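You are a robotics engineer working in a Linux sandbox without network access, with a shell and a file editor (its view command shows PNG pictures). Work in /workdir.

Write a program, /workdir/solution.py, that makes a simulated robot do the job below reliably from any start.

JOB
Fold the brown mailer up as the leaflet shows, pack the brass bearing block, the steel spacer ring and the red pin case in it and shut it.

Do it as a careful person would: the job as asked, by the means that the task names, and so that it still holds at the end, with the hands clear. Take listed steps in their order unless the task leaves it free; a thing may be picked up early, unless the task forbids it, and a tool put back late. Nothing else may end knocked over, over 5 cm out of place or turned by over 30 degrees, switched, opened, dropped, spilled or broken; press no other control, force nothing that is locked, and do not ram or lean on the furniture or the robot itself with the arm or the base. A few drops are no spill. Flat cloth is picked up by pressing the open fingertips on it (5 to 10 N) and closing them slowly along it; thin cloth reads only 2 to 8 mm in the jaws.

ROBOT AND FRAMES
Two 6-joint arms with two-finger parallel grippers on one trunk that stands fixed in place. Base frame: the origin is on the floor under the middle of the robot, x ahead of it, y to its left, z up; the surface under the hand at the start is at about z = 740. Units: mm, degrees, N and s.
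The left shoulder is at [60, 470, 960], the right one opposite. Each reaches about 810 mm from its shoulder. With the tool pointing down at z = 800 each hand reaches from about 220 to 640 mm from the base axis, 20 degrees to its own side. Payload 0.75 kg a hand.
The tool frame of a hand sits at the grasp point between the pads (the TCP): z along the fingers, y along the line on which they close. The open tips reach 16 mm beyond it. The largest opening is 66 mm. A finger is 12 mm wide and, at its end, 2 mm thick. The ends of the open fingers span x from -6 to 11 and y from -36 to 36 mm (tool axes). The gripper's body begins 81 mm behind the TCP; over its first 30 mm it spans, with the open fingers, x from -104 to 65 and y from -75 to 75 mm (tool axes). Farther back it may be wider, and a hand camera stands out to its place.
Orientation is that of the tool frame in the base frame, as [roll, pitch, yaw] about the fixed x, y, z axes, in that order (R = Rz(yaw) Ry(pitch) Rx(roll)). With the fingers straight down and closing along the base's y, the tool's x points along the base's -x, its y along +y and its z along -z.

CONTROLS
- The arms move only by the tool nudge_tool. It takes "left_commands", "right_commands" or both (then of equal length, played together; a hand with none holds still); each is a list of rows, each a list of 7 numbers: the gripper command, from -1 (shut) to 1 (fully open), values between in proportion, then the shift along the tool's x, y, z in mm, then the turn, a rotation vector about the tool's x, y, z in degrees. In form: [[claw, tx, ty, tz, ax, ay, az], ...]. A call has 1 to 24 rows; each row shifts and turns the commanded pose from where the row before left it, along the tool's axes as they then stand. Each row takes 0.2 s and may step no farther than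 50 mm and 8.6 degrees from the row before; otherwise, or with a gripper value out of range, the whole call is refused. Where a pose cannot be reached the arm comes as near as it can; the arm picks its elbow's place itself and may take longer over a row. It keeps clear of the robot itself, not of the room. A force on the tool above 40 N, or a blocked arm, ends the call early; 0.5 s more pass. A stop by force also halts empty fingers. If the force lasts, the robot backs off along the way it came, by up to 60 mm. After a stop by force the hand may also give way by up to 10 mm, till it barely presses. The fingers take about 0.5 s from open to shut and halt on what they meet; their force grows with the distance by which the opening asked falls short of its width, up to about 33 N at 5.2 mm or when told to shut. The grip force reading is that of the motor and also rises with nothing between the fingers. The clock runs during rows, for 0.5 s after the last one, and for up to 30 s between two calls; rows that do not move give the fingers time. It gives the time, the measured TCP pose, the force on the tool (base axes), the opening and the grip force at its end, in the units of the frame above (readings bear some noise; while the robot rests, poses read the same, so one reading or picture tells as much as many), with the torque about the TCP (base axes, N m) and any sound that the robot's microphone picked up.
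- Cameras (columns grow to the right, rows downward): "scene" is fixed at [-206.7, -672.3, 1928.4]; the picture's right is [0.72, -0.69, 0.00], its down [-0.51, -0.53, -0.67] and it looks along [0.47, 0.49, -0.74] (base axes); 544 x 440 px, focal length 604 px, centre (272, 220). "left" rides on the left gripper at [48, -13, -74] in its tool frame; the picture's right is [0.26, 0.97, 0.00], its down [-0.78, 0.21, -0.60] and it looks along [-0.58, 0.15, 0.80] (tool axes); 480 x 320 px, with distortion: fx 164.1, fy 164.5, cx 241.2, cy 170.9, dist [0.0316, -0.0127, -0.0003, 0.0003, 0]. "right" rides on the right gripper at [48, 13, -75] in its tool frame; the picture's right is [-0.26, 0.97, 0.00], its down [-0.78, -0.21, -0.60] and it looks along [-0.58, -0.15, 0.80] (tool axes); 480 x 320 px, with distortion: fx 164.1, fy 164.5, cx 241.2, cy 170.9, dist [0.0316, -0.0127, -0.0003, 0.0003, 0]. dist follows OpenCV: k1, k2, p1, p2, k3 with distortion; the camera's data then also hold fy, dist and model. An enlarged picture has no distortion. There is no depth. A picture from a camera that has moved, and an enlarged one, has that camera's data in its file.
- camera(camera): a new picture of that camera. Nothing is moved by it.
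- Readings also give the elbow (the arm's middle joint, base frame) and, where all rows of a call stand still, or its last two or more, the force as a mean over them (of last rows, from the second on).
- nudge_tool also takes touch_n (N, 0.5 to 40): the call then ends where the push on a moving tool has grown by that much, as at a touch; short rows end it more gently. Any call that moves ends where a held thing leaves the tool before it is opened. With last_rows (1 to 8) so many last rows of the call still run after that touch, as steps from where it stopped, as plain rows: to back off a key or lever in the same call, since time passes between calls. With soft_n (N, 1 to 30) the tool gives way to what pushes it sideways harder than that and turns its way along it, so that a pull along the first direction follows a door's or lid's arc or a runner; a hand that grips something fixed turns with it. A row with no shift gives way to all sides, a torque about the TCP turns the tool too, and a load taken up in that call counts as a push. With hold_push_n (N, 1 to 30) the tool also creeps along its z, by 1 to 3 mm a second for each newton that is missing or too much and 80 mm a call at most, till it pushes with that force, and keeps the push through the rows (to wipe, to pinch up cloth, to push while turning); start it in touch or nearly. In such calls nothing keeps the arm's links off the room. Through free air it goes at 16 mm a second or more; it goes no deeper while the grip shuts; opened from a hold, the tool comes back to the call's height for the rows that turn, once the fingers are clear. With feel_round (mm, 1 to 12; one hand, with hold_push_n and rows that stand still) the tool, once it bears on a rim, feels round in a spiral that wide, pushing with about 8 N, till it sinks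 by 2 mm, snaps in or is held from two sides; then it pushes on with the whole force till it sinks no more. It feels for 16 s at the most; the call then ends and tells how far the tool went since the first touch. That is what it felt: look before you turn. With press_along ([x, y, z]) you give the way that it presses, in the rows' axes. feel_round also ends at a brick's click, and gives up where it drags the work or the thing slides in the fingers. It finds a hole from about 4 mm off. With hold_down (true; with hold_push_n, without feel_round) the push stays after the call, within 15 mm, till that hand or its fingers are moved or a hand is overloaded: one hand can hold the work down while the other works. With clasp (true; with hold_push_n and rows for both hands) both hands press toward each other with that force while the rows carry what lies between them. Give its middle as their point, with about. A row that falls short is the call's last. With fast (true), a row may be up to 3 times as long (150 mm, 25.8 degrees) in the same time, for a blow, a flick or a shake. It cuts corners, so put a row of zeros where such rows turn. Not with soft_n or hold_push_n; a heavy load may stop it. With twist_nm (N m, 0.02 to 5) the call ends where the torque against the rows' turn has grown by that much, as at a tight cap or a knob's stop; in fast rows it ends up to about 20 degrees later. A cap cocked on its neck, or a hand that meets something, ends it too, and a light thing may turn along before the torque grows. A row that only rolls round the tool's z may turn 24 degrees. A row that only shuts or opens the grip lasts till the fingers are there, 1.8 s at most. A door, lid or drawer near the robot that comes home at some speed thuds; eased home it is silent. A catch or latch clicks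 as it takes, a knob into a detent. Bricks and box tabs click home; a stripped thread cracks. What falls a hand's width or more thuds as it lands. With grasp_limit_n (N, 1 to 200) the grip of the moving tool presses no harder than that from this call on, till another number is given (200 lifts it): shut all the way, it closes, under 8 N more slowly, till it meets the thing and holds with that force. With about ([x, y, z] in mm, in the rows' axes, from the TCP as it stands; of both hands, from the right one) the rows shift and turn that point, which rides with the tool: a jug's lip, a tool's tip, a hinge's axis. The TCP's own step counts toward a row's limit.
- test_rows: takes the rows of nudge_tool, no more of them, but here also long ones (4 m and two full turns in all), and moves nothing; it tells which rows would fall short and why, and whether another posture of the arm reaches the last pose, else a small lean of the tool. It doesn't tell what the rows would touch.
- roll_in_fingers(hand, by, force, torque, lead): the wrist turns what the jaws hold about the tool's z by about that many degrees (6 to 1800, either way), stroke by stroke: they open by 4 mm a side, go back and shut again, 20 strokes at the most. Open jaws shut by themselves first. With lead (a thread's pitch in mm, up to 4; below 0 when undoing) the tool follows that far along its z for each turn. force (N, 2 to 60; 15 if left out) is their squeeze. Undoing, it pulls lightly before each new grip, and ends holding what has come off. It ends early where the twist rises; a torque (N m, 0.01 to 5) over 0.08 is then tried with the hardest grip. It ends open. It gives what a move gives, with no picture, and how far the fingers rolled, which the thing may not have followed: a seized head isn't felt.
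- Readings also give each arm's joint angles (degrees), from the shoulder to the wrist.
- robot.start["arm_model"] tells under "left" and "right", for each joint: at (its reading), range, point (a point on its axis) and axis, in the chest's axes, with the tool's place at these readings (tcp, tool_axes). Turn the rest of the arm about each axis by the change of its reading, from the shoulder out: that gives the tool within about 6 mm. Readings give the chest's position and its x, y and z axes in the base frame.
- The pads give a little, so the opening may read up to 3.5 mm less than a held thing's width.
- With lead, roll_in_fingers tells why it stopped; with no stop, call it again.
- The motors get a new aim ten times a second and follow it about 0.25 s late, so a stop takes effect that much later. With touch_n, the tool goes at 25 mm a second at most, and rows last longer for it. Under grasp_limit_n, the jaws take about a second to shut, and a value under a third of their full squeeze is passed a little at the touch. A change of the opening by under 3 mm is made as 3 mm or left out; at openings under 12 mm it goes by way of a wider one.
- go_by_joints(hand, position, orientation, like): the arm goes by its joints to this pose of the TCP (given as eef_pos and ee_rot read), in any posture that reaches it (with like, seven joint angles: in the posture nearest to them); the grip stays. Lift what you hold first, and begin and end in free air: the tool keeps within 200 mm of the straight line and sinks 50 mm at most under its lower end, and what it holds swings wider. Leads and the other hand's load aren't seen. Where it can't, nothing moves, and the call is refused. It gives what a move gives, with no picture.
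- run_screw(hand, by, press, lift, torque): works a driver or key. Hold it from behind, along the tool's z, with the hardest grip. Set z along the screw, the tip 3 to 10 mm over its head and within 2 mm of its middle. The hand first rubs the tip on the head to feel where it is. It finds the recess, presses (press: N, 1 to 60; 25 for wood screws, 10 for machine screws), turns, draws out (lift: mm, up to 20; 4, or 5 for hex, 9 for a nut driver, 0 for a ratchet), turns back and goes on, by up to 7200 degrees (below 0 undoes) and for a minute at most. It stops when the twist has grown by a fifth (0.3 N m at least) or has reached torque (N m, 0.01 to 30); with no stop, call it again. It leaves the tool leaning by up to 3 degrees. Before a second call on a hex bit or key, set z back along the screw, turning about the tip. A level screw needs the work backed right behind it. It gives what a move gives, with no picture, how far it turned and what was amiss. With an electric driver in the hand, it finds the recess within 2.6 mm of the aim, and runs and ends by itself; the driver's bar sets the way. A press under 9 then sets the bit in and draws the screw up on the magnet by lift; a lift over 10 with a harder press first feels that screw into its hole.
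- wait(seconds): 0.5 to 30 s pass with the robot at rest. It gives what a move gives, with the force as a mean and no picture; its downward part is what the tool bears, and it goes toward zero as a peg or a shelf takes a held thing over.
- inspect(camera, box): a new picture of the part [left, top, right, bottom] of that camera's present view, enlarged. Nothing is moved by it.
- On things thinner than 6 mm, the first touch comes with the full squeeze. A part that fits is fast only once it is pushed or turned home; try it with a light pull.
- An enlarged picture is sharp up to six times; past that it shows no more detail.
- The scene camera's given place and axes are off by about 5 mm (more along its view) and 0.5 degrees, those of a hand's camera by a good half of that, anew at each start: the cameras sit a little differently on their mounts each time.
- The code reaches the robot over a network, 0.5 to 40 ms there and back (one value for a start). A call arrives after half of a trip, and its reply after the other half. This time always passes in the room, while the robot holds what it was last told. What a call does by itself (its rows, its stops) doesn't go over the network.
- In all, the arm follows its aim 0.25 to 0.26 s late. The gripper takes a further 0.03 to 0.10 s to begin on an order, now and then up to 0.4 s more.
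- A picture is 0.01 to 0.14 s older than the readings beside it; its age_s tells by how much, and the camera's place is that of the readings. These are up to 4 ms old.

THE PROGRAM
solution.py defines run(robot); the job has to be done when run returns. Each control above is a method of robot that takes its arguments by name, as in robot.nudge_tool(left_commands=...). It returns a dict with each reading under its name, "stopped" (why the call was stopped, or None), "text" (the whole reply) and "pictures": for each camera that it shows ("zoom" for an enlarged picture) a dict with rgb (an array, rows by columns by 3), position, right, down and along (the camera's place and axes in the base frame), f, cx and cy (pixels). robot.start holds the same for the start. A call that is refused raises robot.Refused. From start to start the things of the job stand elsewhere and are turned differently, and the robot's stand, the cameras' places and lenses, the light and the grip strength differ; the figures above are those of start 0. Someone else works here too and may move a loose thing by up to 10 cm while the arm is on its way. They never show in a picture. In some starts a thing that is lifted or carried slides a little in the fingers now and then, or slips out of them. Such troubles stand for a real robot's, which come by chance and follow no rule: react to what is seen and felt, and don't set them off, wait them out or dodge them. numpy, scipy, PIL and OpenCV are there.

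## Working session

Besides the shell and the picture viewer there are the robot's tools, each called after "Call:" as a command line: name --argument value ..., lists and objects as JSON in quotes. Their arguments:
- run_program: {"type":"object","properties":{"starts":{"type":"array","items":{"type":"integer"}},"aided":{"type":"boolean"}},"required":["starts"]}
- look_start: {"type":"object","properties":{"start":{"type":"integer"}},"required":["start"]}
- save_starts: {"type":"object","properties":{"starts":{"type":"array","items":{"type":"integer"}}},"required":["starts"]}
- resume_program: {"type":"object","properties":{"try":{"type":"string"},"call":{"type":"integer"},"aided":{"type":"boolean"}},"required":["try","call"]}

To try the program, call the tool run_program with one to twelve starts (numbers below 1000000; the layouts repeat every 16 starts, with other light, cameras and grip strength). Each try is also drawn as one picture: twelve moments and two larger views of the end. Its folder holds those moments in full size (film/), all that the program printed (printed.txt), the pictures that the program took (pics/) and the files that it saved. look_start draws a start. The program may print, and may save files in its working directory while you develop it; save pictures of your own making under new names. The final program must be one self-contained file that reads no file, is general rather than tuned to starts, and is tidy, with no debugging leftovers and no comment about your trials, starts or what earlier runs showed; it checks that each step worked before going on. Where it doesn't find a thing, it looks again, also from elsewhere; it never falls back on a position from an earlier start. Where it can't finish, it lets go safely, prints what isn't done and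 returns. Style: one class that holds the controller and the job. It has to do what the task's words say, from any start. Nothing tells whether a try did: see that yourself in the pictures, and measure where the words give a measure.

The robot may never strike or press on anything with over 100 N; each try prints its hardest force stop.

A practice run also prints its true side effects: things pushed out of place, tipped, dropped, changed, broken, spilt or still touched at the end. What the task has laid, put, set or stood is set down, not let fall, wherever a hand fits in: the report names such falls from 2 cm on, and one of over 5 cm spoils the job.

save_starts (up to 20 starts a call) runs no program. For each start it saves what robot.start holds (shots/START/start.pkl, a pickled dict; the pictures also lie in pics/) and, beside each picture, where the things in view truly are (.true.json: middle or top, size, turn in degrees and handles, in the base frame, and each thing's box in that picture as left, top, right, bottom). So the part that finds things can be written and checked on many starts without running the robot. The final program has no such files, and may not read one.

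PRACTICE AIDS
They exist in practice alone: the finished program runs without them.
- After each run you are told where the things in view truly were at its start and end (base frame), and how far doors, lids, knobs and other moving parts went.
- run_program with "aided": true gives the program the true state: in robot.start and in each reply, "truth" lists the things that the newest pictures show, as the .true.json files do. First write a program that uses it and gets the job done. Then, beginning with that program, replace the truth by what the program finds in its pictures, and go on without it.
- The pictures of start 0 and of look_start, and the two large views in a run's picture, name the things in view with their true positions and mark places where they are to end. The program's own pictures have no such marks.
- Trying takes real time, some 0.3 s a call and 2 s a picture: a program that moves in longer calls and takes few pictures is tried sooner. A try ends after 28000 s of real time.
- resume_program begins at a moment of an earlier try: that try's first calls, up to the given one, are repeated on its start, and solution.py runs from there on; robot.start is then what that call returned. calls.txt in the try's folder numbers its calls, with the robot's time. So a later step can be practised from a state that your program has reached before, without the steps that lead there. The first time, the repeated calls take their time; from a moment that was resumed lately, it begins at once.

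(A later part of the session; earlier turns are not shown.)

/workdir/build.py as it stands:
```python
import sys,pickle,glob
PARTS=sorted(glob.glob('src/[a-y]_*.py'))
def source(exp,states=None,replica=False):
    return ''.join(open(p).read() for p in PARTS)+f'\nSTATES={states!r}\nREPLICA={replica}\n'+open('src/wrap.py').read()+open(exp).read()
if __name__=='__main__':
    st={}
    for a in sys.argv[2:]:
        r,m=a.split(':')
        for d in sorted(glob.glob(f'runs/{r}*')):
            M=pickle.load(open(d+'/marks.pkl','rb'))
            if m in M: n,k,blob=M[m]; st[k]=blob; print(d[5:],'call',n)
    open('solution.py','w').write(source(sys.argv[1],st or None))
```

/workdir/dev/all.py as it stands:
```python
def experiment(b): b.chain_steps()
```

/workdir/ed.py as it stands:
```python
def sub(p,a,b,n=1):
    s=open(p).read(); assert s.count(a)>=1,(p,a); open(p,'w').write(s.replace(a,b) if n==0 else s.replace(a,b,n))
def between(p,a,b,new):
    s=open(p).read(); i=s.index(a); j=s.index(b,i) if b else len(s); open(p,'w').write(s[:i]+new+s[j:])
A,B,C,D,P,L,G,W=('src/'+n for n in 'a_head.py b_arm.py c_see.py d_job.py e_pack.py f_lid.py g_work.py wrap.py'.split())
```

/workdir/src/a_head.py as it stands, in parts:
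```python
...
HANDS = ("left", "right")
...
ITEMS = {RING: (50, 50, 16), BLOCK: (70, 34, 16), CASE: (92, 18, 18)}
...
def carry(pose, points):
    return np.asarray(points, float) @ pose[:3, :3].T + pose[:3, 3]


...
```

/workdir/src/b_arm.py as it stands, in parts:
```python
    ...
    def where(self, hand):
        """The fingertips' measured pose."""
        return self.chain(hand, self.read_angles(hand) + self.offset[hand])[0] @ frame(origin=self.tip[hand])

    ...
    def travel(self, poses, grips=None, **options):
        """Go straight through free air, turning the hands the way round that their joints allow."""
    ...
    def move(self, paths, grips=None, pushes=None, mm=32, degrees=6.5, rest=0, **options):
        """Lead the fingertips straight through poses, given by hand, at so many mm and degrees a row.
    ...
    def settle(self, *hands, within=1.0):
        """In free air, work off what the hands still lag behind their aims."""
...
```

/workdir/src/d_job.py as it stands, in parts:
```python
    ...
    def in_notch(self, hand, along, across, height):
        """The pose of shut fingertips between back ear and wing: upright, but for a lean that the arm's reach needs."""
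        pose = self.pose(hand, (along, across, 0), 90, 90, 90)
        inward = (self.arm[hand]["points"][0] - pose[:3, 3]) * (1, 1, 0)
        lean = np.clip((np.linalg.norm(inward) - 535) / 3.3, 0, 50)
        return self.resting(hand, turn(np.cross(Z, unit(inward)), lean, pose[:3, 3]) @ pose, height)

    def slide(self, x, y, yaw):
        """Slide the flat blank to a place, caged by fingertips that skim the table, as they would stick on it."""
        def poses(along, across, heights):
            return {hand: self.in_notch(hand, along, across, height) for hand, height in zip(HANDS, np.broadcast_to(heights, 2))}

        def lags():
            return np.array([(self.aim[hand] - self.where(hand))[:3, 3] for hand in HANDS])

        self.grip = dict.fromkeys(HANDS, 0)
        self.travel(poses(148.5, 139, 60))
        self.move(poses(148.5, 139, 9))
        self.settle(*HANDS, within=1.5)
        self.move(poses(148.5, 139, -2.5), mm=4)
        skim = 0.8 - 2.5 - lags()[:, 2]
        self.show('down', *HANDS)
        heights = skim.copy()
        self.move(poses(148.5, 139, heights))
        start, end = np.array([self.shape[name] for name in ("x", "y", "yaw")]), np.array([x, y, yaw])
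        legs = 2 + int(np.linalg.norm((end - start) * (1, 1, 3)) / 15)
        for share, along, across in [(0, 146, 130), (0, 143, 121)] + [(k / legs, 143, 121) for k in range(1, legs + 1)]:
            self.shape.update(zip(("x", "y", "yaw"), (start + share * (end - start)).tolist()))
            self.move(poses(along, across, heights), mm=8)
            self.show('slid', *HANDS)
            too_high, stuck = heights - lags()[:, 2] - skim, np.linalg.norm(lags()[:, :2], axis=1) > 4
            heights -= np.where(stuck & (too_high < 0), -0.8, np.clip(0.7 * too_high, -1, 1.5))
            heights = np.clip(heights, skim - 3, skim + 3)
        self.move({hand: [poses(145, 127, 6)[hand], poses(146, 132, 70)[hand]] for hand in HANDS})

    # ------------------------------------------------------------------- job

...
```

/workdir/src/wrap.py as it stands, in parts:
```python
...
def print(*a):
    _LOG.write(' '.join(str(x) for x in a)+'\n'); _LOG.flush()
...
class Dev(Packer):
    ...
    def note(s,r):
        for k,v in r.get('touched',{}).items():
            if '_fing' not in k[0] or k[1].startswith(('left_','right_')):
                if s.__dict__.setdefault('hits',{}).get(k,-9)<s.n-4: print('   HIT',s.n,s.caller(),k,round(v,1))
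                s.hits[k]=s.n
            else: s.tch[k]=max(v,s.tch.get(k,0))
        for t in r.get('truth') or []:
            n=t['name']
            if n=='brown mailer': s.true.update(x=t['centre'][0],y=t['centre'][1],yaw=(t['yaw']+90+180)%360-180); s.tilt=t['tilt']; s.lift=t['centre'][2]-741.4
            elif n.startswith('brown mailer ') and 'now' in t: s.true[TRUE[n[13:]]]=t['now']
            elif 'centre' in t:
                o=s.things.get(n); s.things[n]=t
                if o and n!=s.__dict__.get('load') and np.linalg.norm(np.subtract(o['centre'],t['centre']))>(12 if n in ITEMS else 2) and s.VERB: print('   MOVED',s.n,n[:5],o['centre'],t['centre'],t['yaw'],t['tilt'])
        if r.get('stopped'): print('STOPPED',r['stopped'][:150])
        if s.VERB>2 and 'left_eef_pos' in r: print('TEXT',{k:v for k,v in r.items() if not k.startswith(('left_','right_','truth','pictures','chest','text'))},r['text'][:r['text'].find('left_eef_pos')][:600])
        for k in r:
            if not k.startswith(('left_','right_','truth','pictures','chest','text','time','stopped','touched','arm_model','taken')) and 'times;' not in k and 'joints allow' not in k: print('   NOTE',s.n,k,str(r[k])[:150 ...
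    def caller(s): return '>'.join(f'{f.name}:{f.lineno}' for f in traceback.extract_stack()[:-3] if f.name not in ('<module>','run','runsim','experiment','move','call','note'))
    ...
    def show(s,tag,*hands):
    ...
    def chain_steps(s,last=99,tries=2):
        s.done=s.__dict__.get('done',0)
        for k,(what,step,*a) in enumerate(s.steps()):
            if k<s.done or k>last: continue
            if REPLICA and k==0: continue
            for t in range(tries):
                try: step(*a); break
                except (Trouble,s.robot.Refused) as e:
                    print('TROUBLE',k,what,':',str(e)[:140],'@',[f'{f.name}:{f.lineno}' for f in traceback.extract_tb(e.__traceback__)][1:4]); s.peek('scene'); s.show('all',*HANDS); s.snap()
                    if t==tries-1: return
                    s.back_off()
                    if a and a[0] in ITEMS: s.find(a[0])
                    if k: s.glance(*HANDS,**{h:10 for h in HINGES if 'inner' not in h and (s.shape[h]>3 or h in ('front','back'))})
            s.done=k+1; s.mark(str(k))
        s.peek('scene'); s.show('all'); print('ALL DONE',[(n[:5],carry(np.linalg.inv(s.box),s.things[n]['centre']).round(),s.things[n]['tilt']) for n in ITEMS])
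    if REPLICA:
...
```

Call:
run_program --starts '[26,54,45]' --aided true

```text
start 26: the program ran to its end; ended at 403 s after 337 calls; force stops 0; side effects: none; picture: runs/050_start26/film.png
truly, at the start (base frame, mm): brown mailer middle [310.0, 34.0, 741.0], turned -126.0 degrees; brass bearing block middle [580.0, -323.0, 748.0], turned 9.0 degrees; brown mailer inside top [313.0, 32.0, 743.0], turned -126.0 degrees; steel spacer ring middle [387.0, 333.0, 748.0], turned 88.0 degrees; red pin case middle [594.0, 329.0, 749.0], turned -83.0 degrees; brown mailer right back ear middle [314.0, -135.0, 741.0], turned to 0.0 degrees (shut 90.0, open 0.0); brown mailer back wall middle [393.0, -26.0, 741.0], turned to -0.0 degrees (shut 90.0, open 0.0); brown mailer right lid wing middle [404.0, -187.0, 741.0], turned to 0.0 degrees (shut 90.0, open 0.0); brown mailer right outer wall middle [225.0, -84.0, 741.0], turned to -0.0 degrees (shut 90.0, open 0.0); brown mailer left front ear middle [306.0, 203.0, 741.0], turned to -0.0 degrees (shut 90.0, open 0.0); brown mailer lid middle [476.0, -85.0, 741.0], turned to -0.0 degrees (shut 90.0, open 0.0); brown mailer left wall top middle [417.0, 184.0, 741.0], turned to 0.0 degrees (shut 90.0, open 0.0); brown mailer left outer wall middle [394.0, 152.0, 741.0], turned to 0.0 degrees (shut 90.0, open 0.0); brown mailer right wall top middle [202.0, -116.0, 741.0], turned to 0.0 degrees (shut 90.0, open 0.0); brown mailer left inner wall middle [440.0, 216.0, 741.0], turned to 0.0 degrees (shut 90.0, open 0.0); brown mailer right inner wall middle [179.0, -148.0, 741.0], turned to 0.0 degrees (shut 90.0, open 0.0)
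truly, at the end (base frame, mm): brown mailer middle [293.0, -26.0, 742.0], turned -75.0 degrees; brass bearing block middle [471.0, -433.0, 748.0], turned -140.0 degrees; brown mailer inside top [297.0, -25.0, 743.0], turned -75.0 degrees; steel spacer ring middle [469.0, 440.0, 748.0], turned 108.0 degrees; red pin case middle [318.0, 439.0, 749.0], turned -40.0 degrees; brown mailer right inner wall middle [350.0, -243.0, 742.0], turned to 0.4 degrees (shut 90.0, open 0.0); brown mailer left inner wall middle [237.0, 191.0, 743.0], turned to 0.8 degrees (shut 90.0, open 0.0); brown mailer right wall top middle [340.0, -205.0, 742.0], turned to 0.5 degrees (shut 90.0, open 0.0); brown mailer left back ear middle [358.0, 130.0, 742.0], turned to 0.7 degrees (shut 90.0, open 0.0); brown mailer left wall top middle [247.0, 153.0, 742.0], turned to 0.8 degrees (shut 90.0, open 0.0); brown mailer left outer wall middle [257.0, 114.0, 742.0], turned to 0.3 degrees (shut 90.0, open 0.0); brown mailer right outer wall middle [330.0, -167.0, 741.0], turned to -0.0 degrees (shut 90.0, open 0.0); brown mailer left lid wing middle [460.0, 146.0, 742.0], turned to -0.0 degrees (shut 90.0, open 0.0); brown mailer right front ear middle [229.0, -183.0, 742.0], turned to 1.2 degrees (shut 90.0, open 0.0); brown mailer right back ear middle [426.0, -131.0, 742.0], turned to 0.3 degrees (shut 90.0, open 0.0); brown mailer left front ear middle [161.0, 79.0, 742.0], turned to 0.9 degrees (shut 90.0, open 0.0)
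truly, parts that move: brown mailer right back ear turns from 90 (shut) to 0 (open) degrees: 0 at the start, 0 to 0.6 on the way, 0.3 at the end; brown mailer back wall turns from 90 (shut) to 0 (open) degrees: -0 at the start, -0.1 to 0.1 on the way, 0.1 at the end; brown mailer right lid wing turns from 90 (shut) to 0 (open) degrees: 0 at the start, 0 to 0.2 on the way, 0 at the end; brown mailer right outer wall turns from 90 (shut) to 0 (open) degrees: -0 at the start, -0 to 0.3 on the way, -0 at the end; brown mailer left front ear turns from 90 (shut) to 0 (open) degrees: -0 at the start, -0 to 1.1 on the way, 0.9 at the end; brown mailer lid turns from 90 (shut) to 0 (open) degrees: -0 at the start, -0.1 to 0.1 on the way, -0.1 at the end; brown mailer left wall top turns from 90 (shut) to 0 (open) degrees: 0 at the start, 0 to 0.8 on the way, 0.8 at the end; brown mailer left outer wall turns from 90 (shut) to 0 (open) degrees: 0 at the start, -0.1 to 0.3 on the way, 0.3 at the end

start 54: the program ran to its end; ended at 402 s after 334 calls; force stops 0; side effects: none; picture: runs/050_start54/film.png
truly, at the start (base frame, mm): brown mailer middle [290.0, 65.0, 741.0], turned -74.0 degrees; brass bearing block middle [598.0, -228.0, 748.0], turned -108.0 degrees; brown mailer inside top [294.0, 66.0, 743.0], turned -74.0 degrees; steel spacer ring middle [516.0, 303.0, 748.0], turned 52.0 degrees; red pin case middle [330.0, 385.0, 749.0], turned -169.0 degrees; brown mailer right outer wall middle [331.0, -75.0, 741.0], turned to -0.0 degrees (shut 90.0, open 0.0); brown mailer right wall top middle [342.0, -113.0, 741.0], turned to 0.0 degrees (shut 90.0, open 0.0); brown mailer right back ear middle [426.0, -37.0, 741.0], turned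 to 0.0 degrees (shut 90.0, open 0.0); brown mailer right inner wall middle [353.0, -151.0, 741.0], turned to 0.0 degrees (shut 90.0, open 0.0); brown mailer right front ear middle [231.0, -94.0, 741.0], turned to -0.0 degrees (shut 90.0, open 0.0); brown mailer back wall middle [389.0, 94.0, 741.0], turned to -0.0 degrees (shut 90.0, open 0.0); brown mailer left back ear middle [350.0, 223.0, 741.0], turned to 0.0 degrees (shut 90.0, open 0.0); brown mailer left lid wing middle [452.0, 242.0, 741.0], turned to 0.0 degrees (shut 90.0, open 0.0); brown mailer front wall middle [192.0, 36.0, 741.0], turned to 0.0 degrees (shut 90.0, open 0.0); brown mailer right lid wing middle [522.0, 3.0, 741.0], turned to 0.0 degrees (shut 90.0, open 0.0); brown mailer left outer wall middle [250.0, 204.0, 741.0], turned to 0.0 degrees (shut 90.0, open 0.0)
truly, at the end (base frame, mm): brown mailer middle [289.0, -32.0, 742.0], turned -75.0 degrees; brass bearing block middle [468.0, -434.0, 748.0], turned -140.0 degrees; brown mailer inside top [293.0, -31.0, 743.0], turned -75.0 degrees; steel spacer ring middle [467.0, 442.0, 748.0], turned 73.0 degrees; red pin case middle [317.0, 437.0, 749.0], turned 139.0 degrees; brown mailer right inner wall middle [347.0, -249.0, 742.0], turned to 0.7 degrees (shut 90.0, open 0.0); brown mailer right wall top middle [337.0, -211.0, 742.0], turned to 0.6 degrees (shut 90.0, open 0.0); brown mailer left inner wall middle [232.0, 184.0, 742.0], turned to 0.4 degrees (shut 90.0, open 0.0); brown mailer left back ear middle [353.0, 124.0, 742.0], turned to 0.0 degrees (shut 90.0, open 0.0); brown mailer left wall top middle [242.0, 146.0, 742.0], turned to 0.5 degrees (shut 90.0, open 0.0); brown mailer right outer wall middle [326.0, -173.0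, 741.0], turned to -0.0 degrees (shut 90.0, open 0.0); brown mailer left outer wall middle [252.0, 108.0, 741.0], turned to -0.0 degrees (shut 90.0, open 0.0); brown mailer left lid wing middle [456.0, 140.0, 742.0], turned to 0.0 degrees (shut 90.0, open 0.0); brown mailer right front ear middle [226.0, -189.0, 742.0], turned to 0.3 degrees (shut 90.0, open 0.0); brown mailer right back ear middle [422.0, -137.0, 742.0], turned to 0.0 degrees (shut 90.0, open 0.0); brown mailer left front ear middle [157.0, 72.0, 742.0], turned to 1.0 degrees (shut 90.0, open 0.0)
truly, parts that move: brown mailer right outer wall turns from 90 (shut) to 0 (open) degrees: -0 at the start, -0 to 0.3 on the way, -0 at the end; brown mailer right wall top turns from 90 (shut) to 0 (open) degrees: 0 at the start, 0 to 0.6 on the way, 0.6 at the end; brown mailer right back ear turns from 90 (shut) to 0 (open) degrees: 0 at the start, 0 to 0.7 on the way, 0 at the end; brown mailer right inner wall turns from 90 (shut) to 0 (open) degrees: 0 at the start, 0 to 0.7 on the way, 0.7 at the end; brown mailer right front ear turns from 90 (shut) to 0 (open) degrees: -0 at the start, -0 to 0.3 on the way, 0.3 at the end; brown mailer back wall turns from 90 (shut) to 0 (open) degrees: -0 at the start, -0.1 to -0 on the way, 0 at the end; brown mailer left back ear turns from 90 (shut) to 0 (open) degrees: 0 at the start, -0.1 to 1 on the way, 0 at the end; brown mailer left lid wing turns from 90 (shut) to 0 (open) degrees: 0 at the start, 0 to 1.4 on the way, 0 at the end

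start 45: the program ran to its end; ended at 410 s after 344 calls; force stops 1, the hardest at 40 N; side effects: none; picture: runs/050_start45/film.png
truly, at the start (base frame, mm): brown mailer middle [296.0, 87.0, 741.0], turned -106.0 degrees; brass bearing block middle [647.0, -284.0, 748.0], turned 22.0 degrees; brown mailer inside top [300.0, 86.0, 743.0], turned -106.0 degrees; steel spacer ring middle [267.0, 323.0, 748.0], turned -50.0 degrees; red pin case middle [517.0, 284.0, 749.0], turned 82.0 degrees; brown mailer right outer wall middle [257.0, -52.0, 741.0], turned to -0.0 degrees (shut 90.0, open 0.0); brown mailer right wall top middle [247.0, -91.0, 741.0], turned to 0.0 degrees (shut 90.0, open 0.0); brown mailer left inner wall middle [357.0, 303.0, 741.0], turned to 0.0 degrees (shut 90.0, open 0.0); brown mailer right back ear middle [358.0, -70.0, 741.0], turned to 0.0 degrees (shut 90.0, open 0.0); brown mailer left wall top middle [346.0, 266.0, 741.0], turned to 0.0 degrees (shut 90.0, open 0.0); brown mailer right inner wall middle [236.0, -128.0, 741.0], turned to 0.0 degrees (shut 90.0, open 0.0); brown mailer right front ear middle [162.0, -15.0, 741.0], turned to -0.0 degrees (shut 90.0, open 0.0); brown mailer left back ear middle [431.0, 190.0, 741.0], turned to 0.0 degrees (shut 90.0, open 0.0); brown mailer back wall middle [396.0, 60.0, 741.0], turned to -0.0 degrees (shut 90.0, open 0.0); brown mailer left outer wall middle [335.0, 227.0, 741.0], turned to 0.0 degrees (shut 90.0, open 0.0); brown mailer front wall middle [197.0, 115.0, 741.0], turned to 0.0 degrees (shut 90.0, open 0.0)
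truly, at the end (base frame, mm): brown mailer middle [311.0, 34.0, 742.0], turned -115.0 degrees; brass bearing block middle [462.0, -437.0, 748.0], turned 40.0 degrees; brown mailer inside top [315.0, 32.0, 743.0], turned -115.0 degrees; steel spacer ring middle [466.0, 435.0, 748.0], turned -11.0 degrees; red pin case middle [313.0, 437.0, 749.0], turned 139.0 degrees; brown mailer left inner wall middle [407.0, 237.0, 742.0], turned to -0.3 degrees (shut 90.0, open 0.0); brown mailer left front ear middle [277.0, 200.0, 742.0], turned to 0.8 degrees (shut 90.0, open 0.0); brown mailer left wall top middle [390.0, 201.0, 742.0], turned to -0.2 degrees (shut 90.0, open 0.0); brown mailer left outer wall middle [373.0, 165.0, 742.0], turned to 0.3 degrees (shut 90.0, open 0.0); brown mailer right back ear middle [346.0, -131.0, 742.0], turned to 0.5 degrees (shut 90.0, open 0.0); brown mailer right inner wall middle [216.0, -169.0, 742.0], turned to 0.1 degrees (shut 90.0, open 0.0); brown mailer right lid wing middle [444.0, -166.0, 742.0], turned to 0.0 degrees (shut 90.0, open 0.0); brown mailer right wall top middle [232.0, -133.0, 742.0], turned to 0.2 degrees (shut 90.0, open 0.0); brown mailer right outer wall middle [249.0, -97.0, 742.0], turned to 0.0 degrees (shut 90.0, open 0.0); brown mailer left back ear middle [461.0, 113.0, 742.0], turned to 0.0 degrees (shut 90.0, open 0.0); brown mailer front wall middle [218.0, 78.0, 742.0], turned to 0.0 degrees (shut 90.0, open 0.0)
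truly, parts that move: brown mailer right outer wall turns from 90 (shut) to 0 (open) degrees: -0 at the start, -4.1 to 0.5 on the way, 0 at the end; brown mailer right wall top turns from 90 (shut) to 0 (open) degrees: 0 at the start, -1.3 to 0.8 on the way, 0.2 at the end; brown mailer left inner wall turns from 90 (shut) to 0 (open) degrees: 0 at the start, -0.7 to 0.5 on the way, -0.3 at the end; brown mailer right back ear turns from 90 (shut) to 0 (open) degrees: 0 at the start, 0 to 5.8 on the way, 0.5 at the end; brown mailer left wall top turns from 90 (shut) to 0 (open) degrees: 0 at the start, -0.8 to 0.6 on the way, -0.2 at the end; brown mailer right inner wall turns from 90 (shut) to 0 (open) degrees: 0 at the start, 0 to 0.7 on the way, 0.1 at the end; brown mailer right front ear turns from 90 (shut) to 0 (open) degrees: -0 at the start, -0 to 1.3 on the way, 0.6 at the end; brown mailer left back ear turns from 90 (shut) to 0 (open) degrees: 0 at the start, -0.1 to 0.8 on the way, 0 at the end
```

```bash
cd /workdir; for d in runs/050*; do echo $d; grep -v -e MARK -e ' fit ' -e ' slid ' -e ' in  ' -e ' down ' -e ' set ' $d/log.txt | cut -c1-200 | sed -z 's/\n>>   miss/ miss/g'; done
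```

```text
runs/050_start26
 97 all       box(1,3,0) 
ALL DONE [('steel', array([-111.,  424.,    8.]), 0), ('brass', array([ 407., -279.,    8.]), 0), ('red p', array([-232.,  334.,    9.]), 0)]
>> d1 [307.  32. -36.] (285, 0, 0) miss [ 38.  35. -15.]
>> d1 [323.  35. -15.] (300, 70, -25) miss [ 2. -4.  1.]
>> d1 [302.  66. -24.] (290, -40, 15) miss [0. 9. 0.]
>> hover [290. -31.  15.] (285, 0, 0) miss [ -1. -10.   2.]
>> hover [284. -10.   2.] (300, 70, -25) miss [-4. -8.  2.]
>> hover [296.  62. -23.] (290, -40, 15) miss [-2.  5. -1.]
>> push [288. -35.  14.] (285, 0, 0) miss [ -1. -16.   3.]
>> push [284. -16.   3.] (300, 70, -25) miss [  0. -11.   2.]
>> push [300.  59. -23.] (290, -40, 15) miss [ 3.  9. -2.]
>> d3 [293. -31.  13.] (285, 0, 0) miss [ 0. -8.  1.]
>> d3 [285.  -8.   1.] (300, 70, -25) miss [ -4. -11.   0.]
>> d3 [296.  59. -25.] (290, -40, 15) miss [ 0. 13. -1.]
time 403.1
runs/050_start45
100 all       box(-4,0,-0) 
ALL DONE [('steel', array([ 66., 381.,   8.]), 0), ('brass', array([ 298., -460.,    8.]), 0), ('red p', array([-82., 342.,   9.]), 0)]
>> d1 [300.  86. -16.] (285, 0, 0) miss [ 4. 11.  0.]
>> d1 [289.  11.   0.] (300, 70, -25) miss [-33. -24.  13.]
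>> d1 [267.  46. -12.] (290, -40, 15) miss [0. 9. 0.]
>> hover [290. -31.  15.] (285, 0, 0) miss [  7. -16.   4.]
>> hover [292. -16.   4.] (300, 70, -25) miss [-2. -8.  1.]
>> hover [298.  62. -24.] (290, -40, 15) miss [ 2. 12. -3.]
>> push [292. -28.  12.] (285, 0, 0) miss [ -2. -15.   4.]
>> push [283. -15.   4.] (300, 70, -25) miss [ -3. -13.   1.]
>> push [297.  57. -24.] (290, -40, 15) miss [-1. 15. -3.]
>> d3 [289. -25.  12.] (285, 0, 0) miss [ 1. -6.  0.]
>> d3 [286.  -6.   0.] (300, 70, -25) miss [ 11. -40.  -3.]
>> d3 [311.  30. -28.] (290, -40, 15)
STOPPED stopped in row 4 (right hand): the force on the tool passed its limit at 40 N (the readings are from after the stop); the commanded pose is now the me
   NOTE 330 stops so far 1, the hardest at 40 N
EXC a move was stopped: stopped in row 4 (right hand): the force on the tool passed its limit at 40 N (the readings are from after the stop); the commanded pose is now the measured one
   NOTE 331 stops so far 1, the hardest at 40 N
   NOTE 332 stops so far 1, the hardest at 40 N
   NOTE 333 stops so far 1, the hardest at 40 N
   NOTE 334 stops so far 1, the hardest at 40 N
   NOTE 335 stops so far 1, the hardest at 40 N
   NOTE 336 stops so far 1, the hardest at 40 N
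   NOTE 337 stops so far 1, the hardest at 40 N
   NOTE 338 stops so far 1, the hardest at 40 N
   NOTE 339 stops so far 1, the hardest at 40 N
   NOTE 340 stops so far 1, the hardest at 40 N
   NOTE 341 stops so far 1, the hardest at 40 N miss [ 24.  73. -40.]
time 409.7
runs/050_start54
 98 all       box(-1,3,0) 
ALL DONE [('steel', array([273., 316.,   8.]), 0), ('brass', array([  34., -526.,    8.]), 0), ('red p', array([127., 353.,   9.]), 0)]
>> d1 [291.  63.  16.] (285, 0, 0) miss [-1.  5. -0.]
>> d1 [284.   5.  -0.] (300, 70, -25) miss [ -2. -12.   0.]
>> d1 [298.  58. -25.] (290, -40, 15) miss [1. 8. 0.]
>> hover [291. -32.  15.] (285, 0, 0) miss [ 0. -4.  0.]
>> hover [285.  -4.   0.] (300, 70, -25) miss [-4. -6.  1.]
>> hover [296.  64. -24.] (290, -40, 15) miss [ 15.  70. -18.]
>> push [305.  30.  -3.] (285, 0, 0) miss [ 3.  6. -0.]
>> push [288.   6.  -0.] (300, 70, -25) miss [  0. -10.   2.]
>> push [300.  60. -23.] (290, -40, 15) miss [ 2.  9. -2.]
>> d3 [292. -31.  13.] (285, 0, 0) miss [ 0. -8.  1.]
>> d3 [285.  -8.   1.] (300, 70, -25) miss [  0. -12.   1.]
>> d3 [300.  58. -24.] (290, -40, 15) miss [ 0.  6. -1.]
time 401.8
```

```bash
cd /workdir; python3 - <<'E'
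from ed import *
between(D,'    def slide(','    # ------------------------------------------------------------------- job','''    def slide(self, x, y, yaw):
        """Slide the flat blank to a place, caged by fingertips that wipe over the table."""
        def poses(along, across, heights):
            return {hand: self.in_notch(hand, along, across, height) for hand, height in zip(HANDS, np.broadcast_to(heights, 2))}

        self.grip = dict.fromkeys(HANDS, 0)
        self.travel(poses(148.5, 139, 60))
        self.move(poses(148.5, 139, 9))
        self.settle(*HANDS, within=1.5)
        self.move(poses(147, 133, -2.5), mm=4)
        table = np.array([(self.where(hand) - self.aim[hand])[2, 3] for hand in HANDS]) - 2.5
        self.move(poses(147, 133, table))
        self.adrift.update(HANDS)
        self.move(poses(143, 118, table), mm=4, hold_push_n=1.5)
        start = np.array([self.shape[name] for name in ("x", "y", "yaw")])
        shift = (x, y, yaw) - start
        shift += np.clip(shift, (0, -9, -1.5), (0, 9, 1.5))  # for the play in the notches
        for share in (1 / 3, 2 / 3, 1):
            self.shape.update(zip(("x", "y", "yaw"), (start + share * shift).tolist()))
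            self.move(poses(143, 118, table), mm=6, degrees=2, hold_push_n=1.5)
        self.show('slid', *HANDS)
        self.move({hand: [poses(145, 127, 6)[hand], poses(146, 132, 70)[hand]] for hand in HANDS})

''')
sub(W,"and 'joints allow' not in k:","and 'joints allow' not in k and 'stops so' not in k:")
sub(W,"print('ALL DONE',[(n[:5],carry(np.linalg.inv(s.box),s.things[n]['centre']).round(),s.things[n]['tilt']) for n in ITEMS])","print('ALL DONE',*[(n[:5],carry(np.linalg.inv(s.box),s.things[n]['centre']).round().tolist(),s.things[n]['tilt']) for n in ITEMS])")
E
cat > sm.sh <<'E'
n=${1:-$(ls runs | sort | tail -1 | cut -c1-3)}
for d in runs/${n}_*; do echo "== $d last $(grep MARK $d/log.txt | tail -1)"; grep -E 'TROUBLE|STOPPED|MOVED|spot|ALL DONE|Error|reach' $d/log.txt | cut -c1-${2:-210}; done
E
python3 build.py dev/all.py
```

```text
(no output)
```

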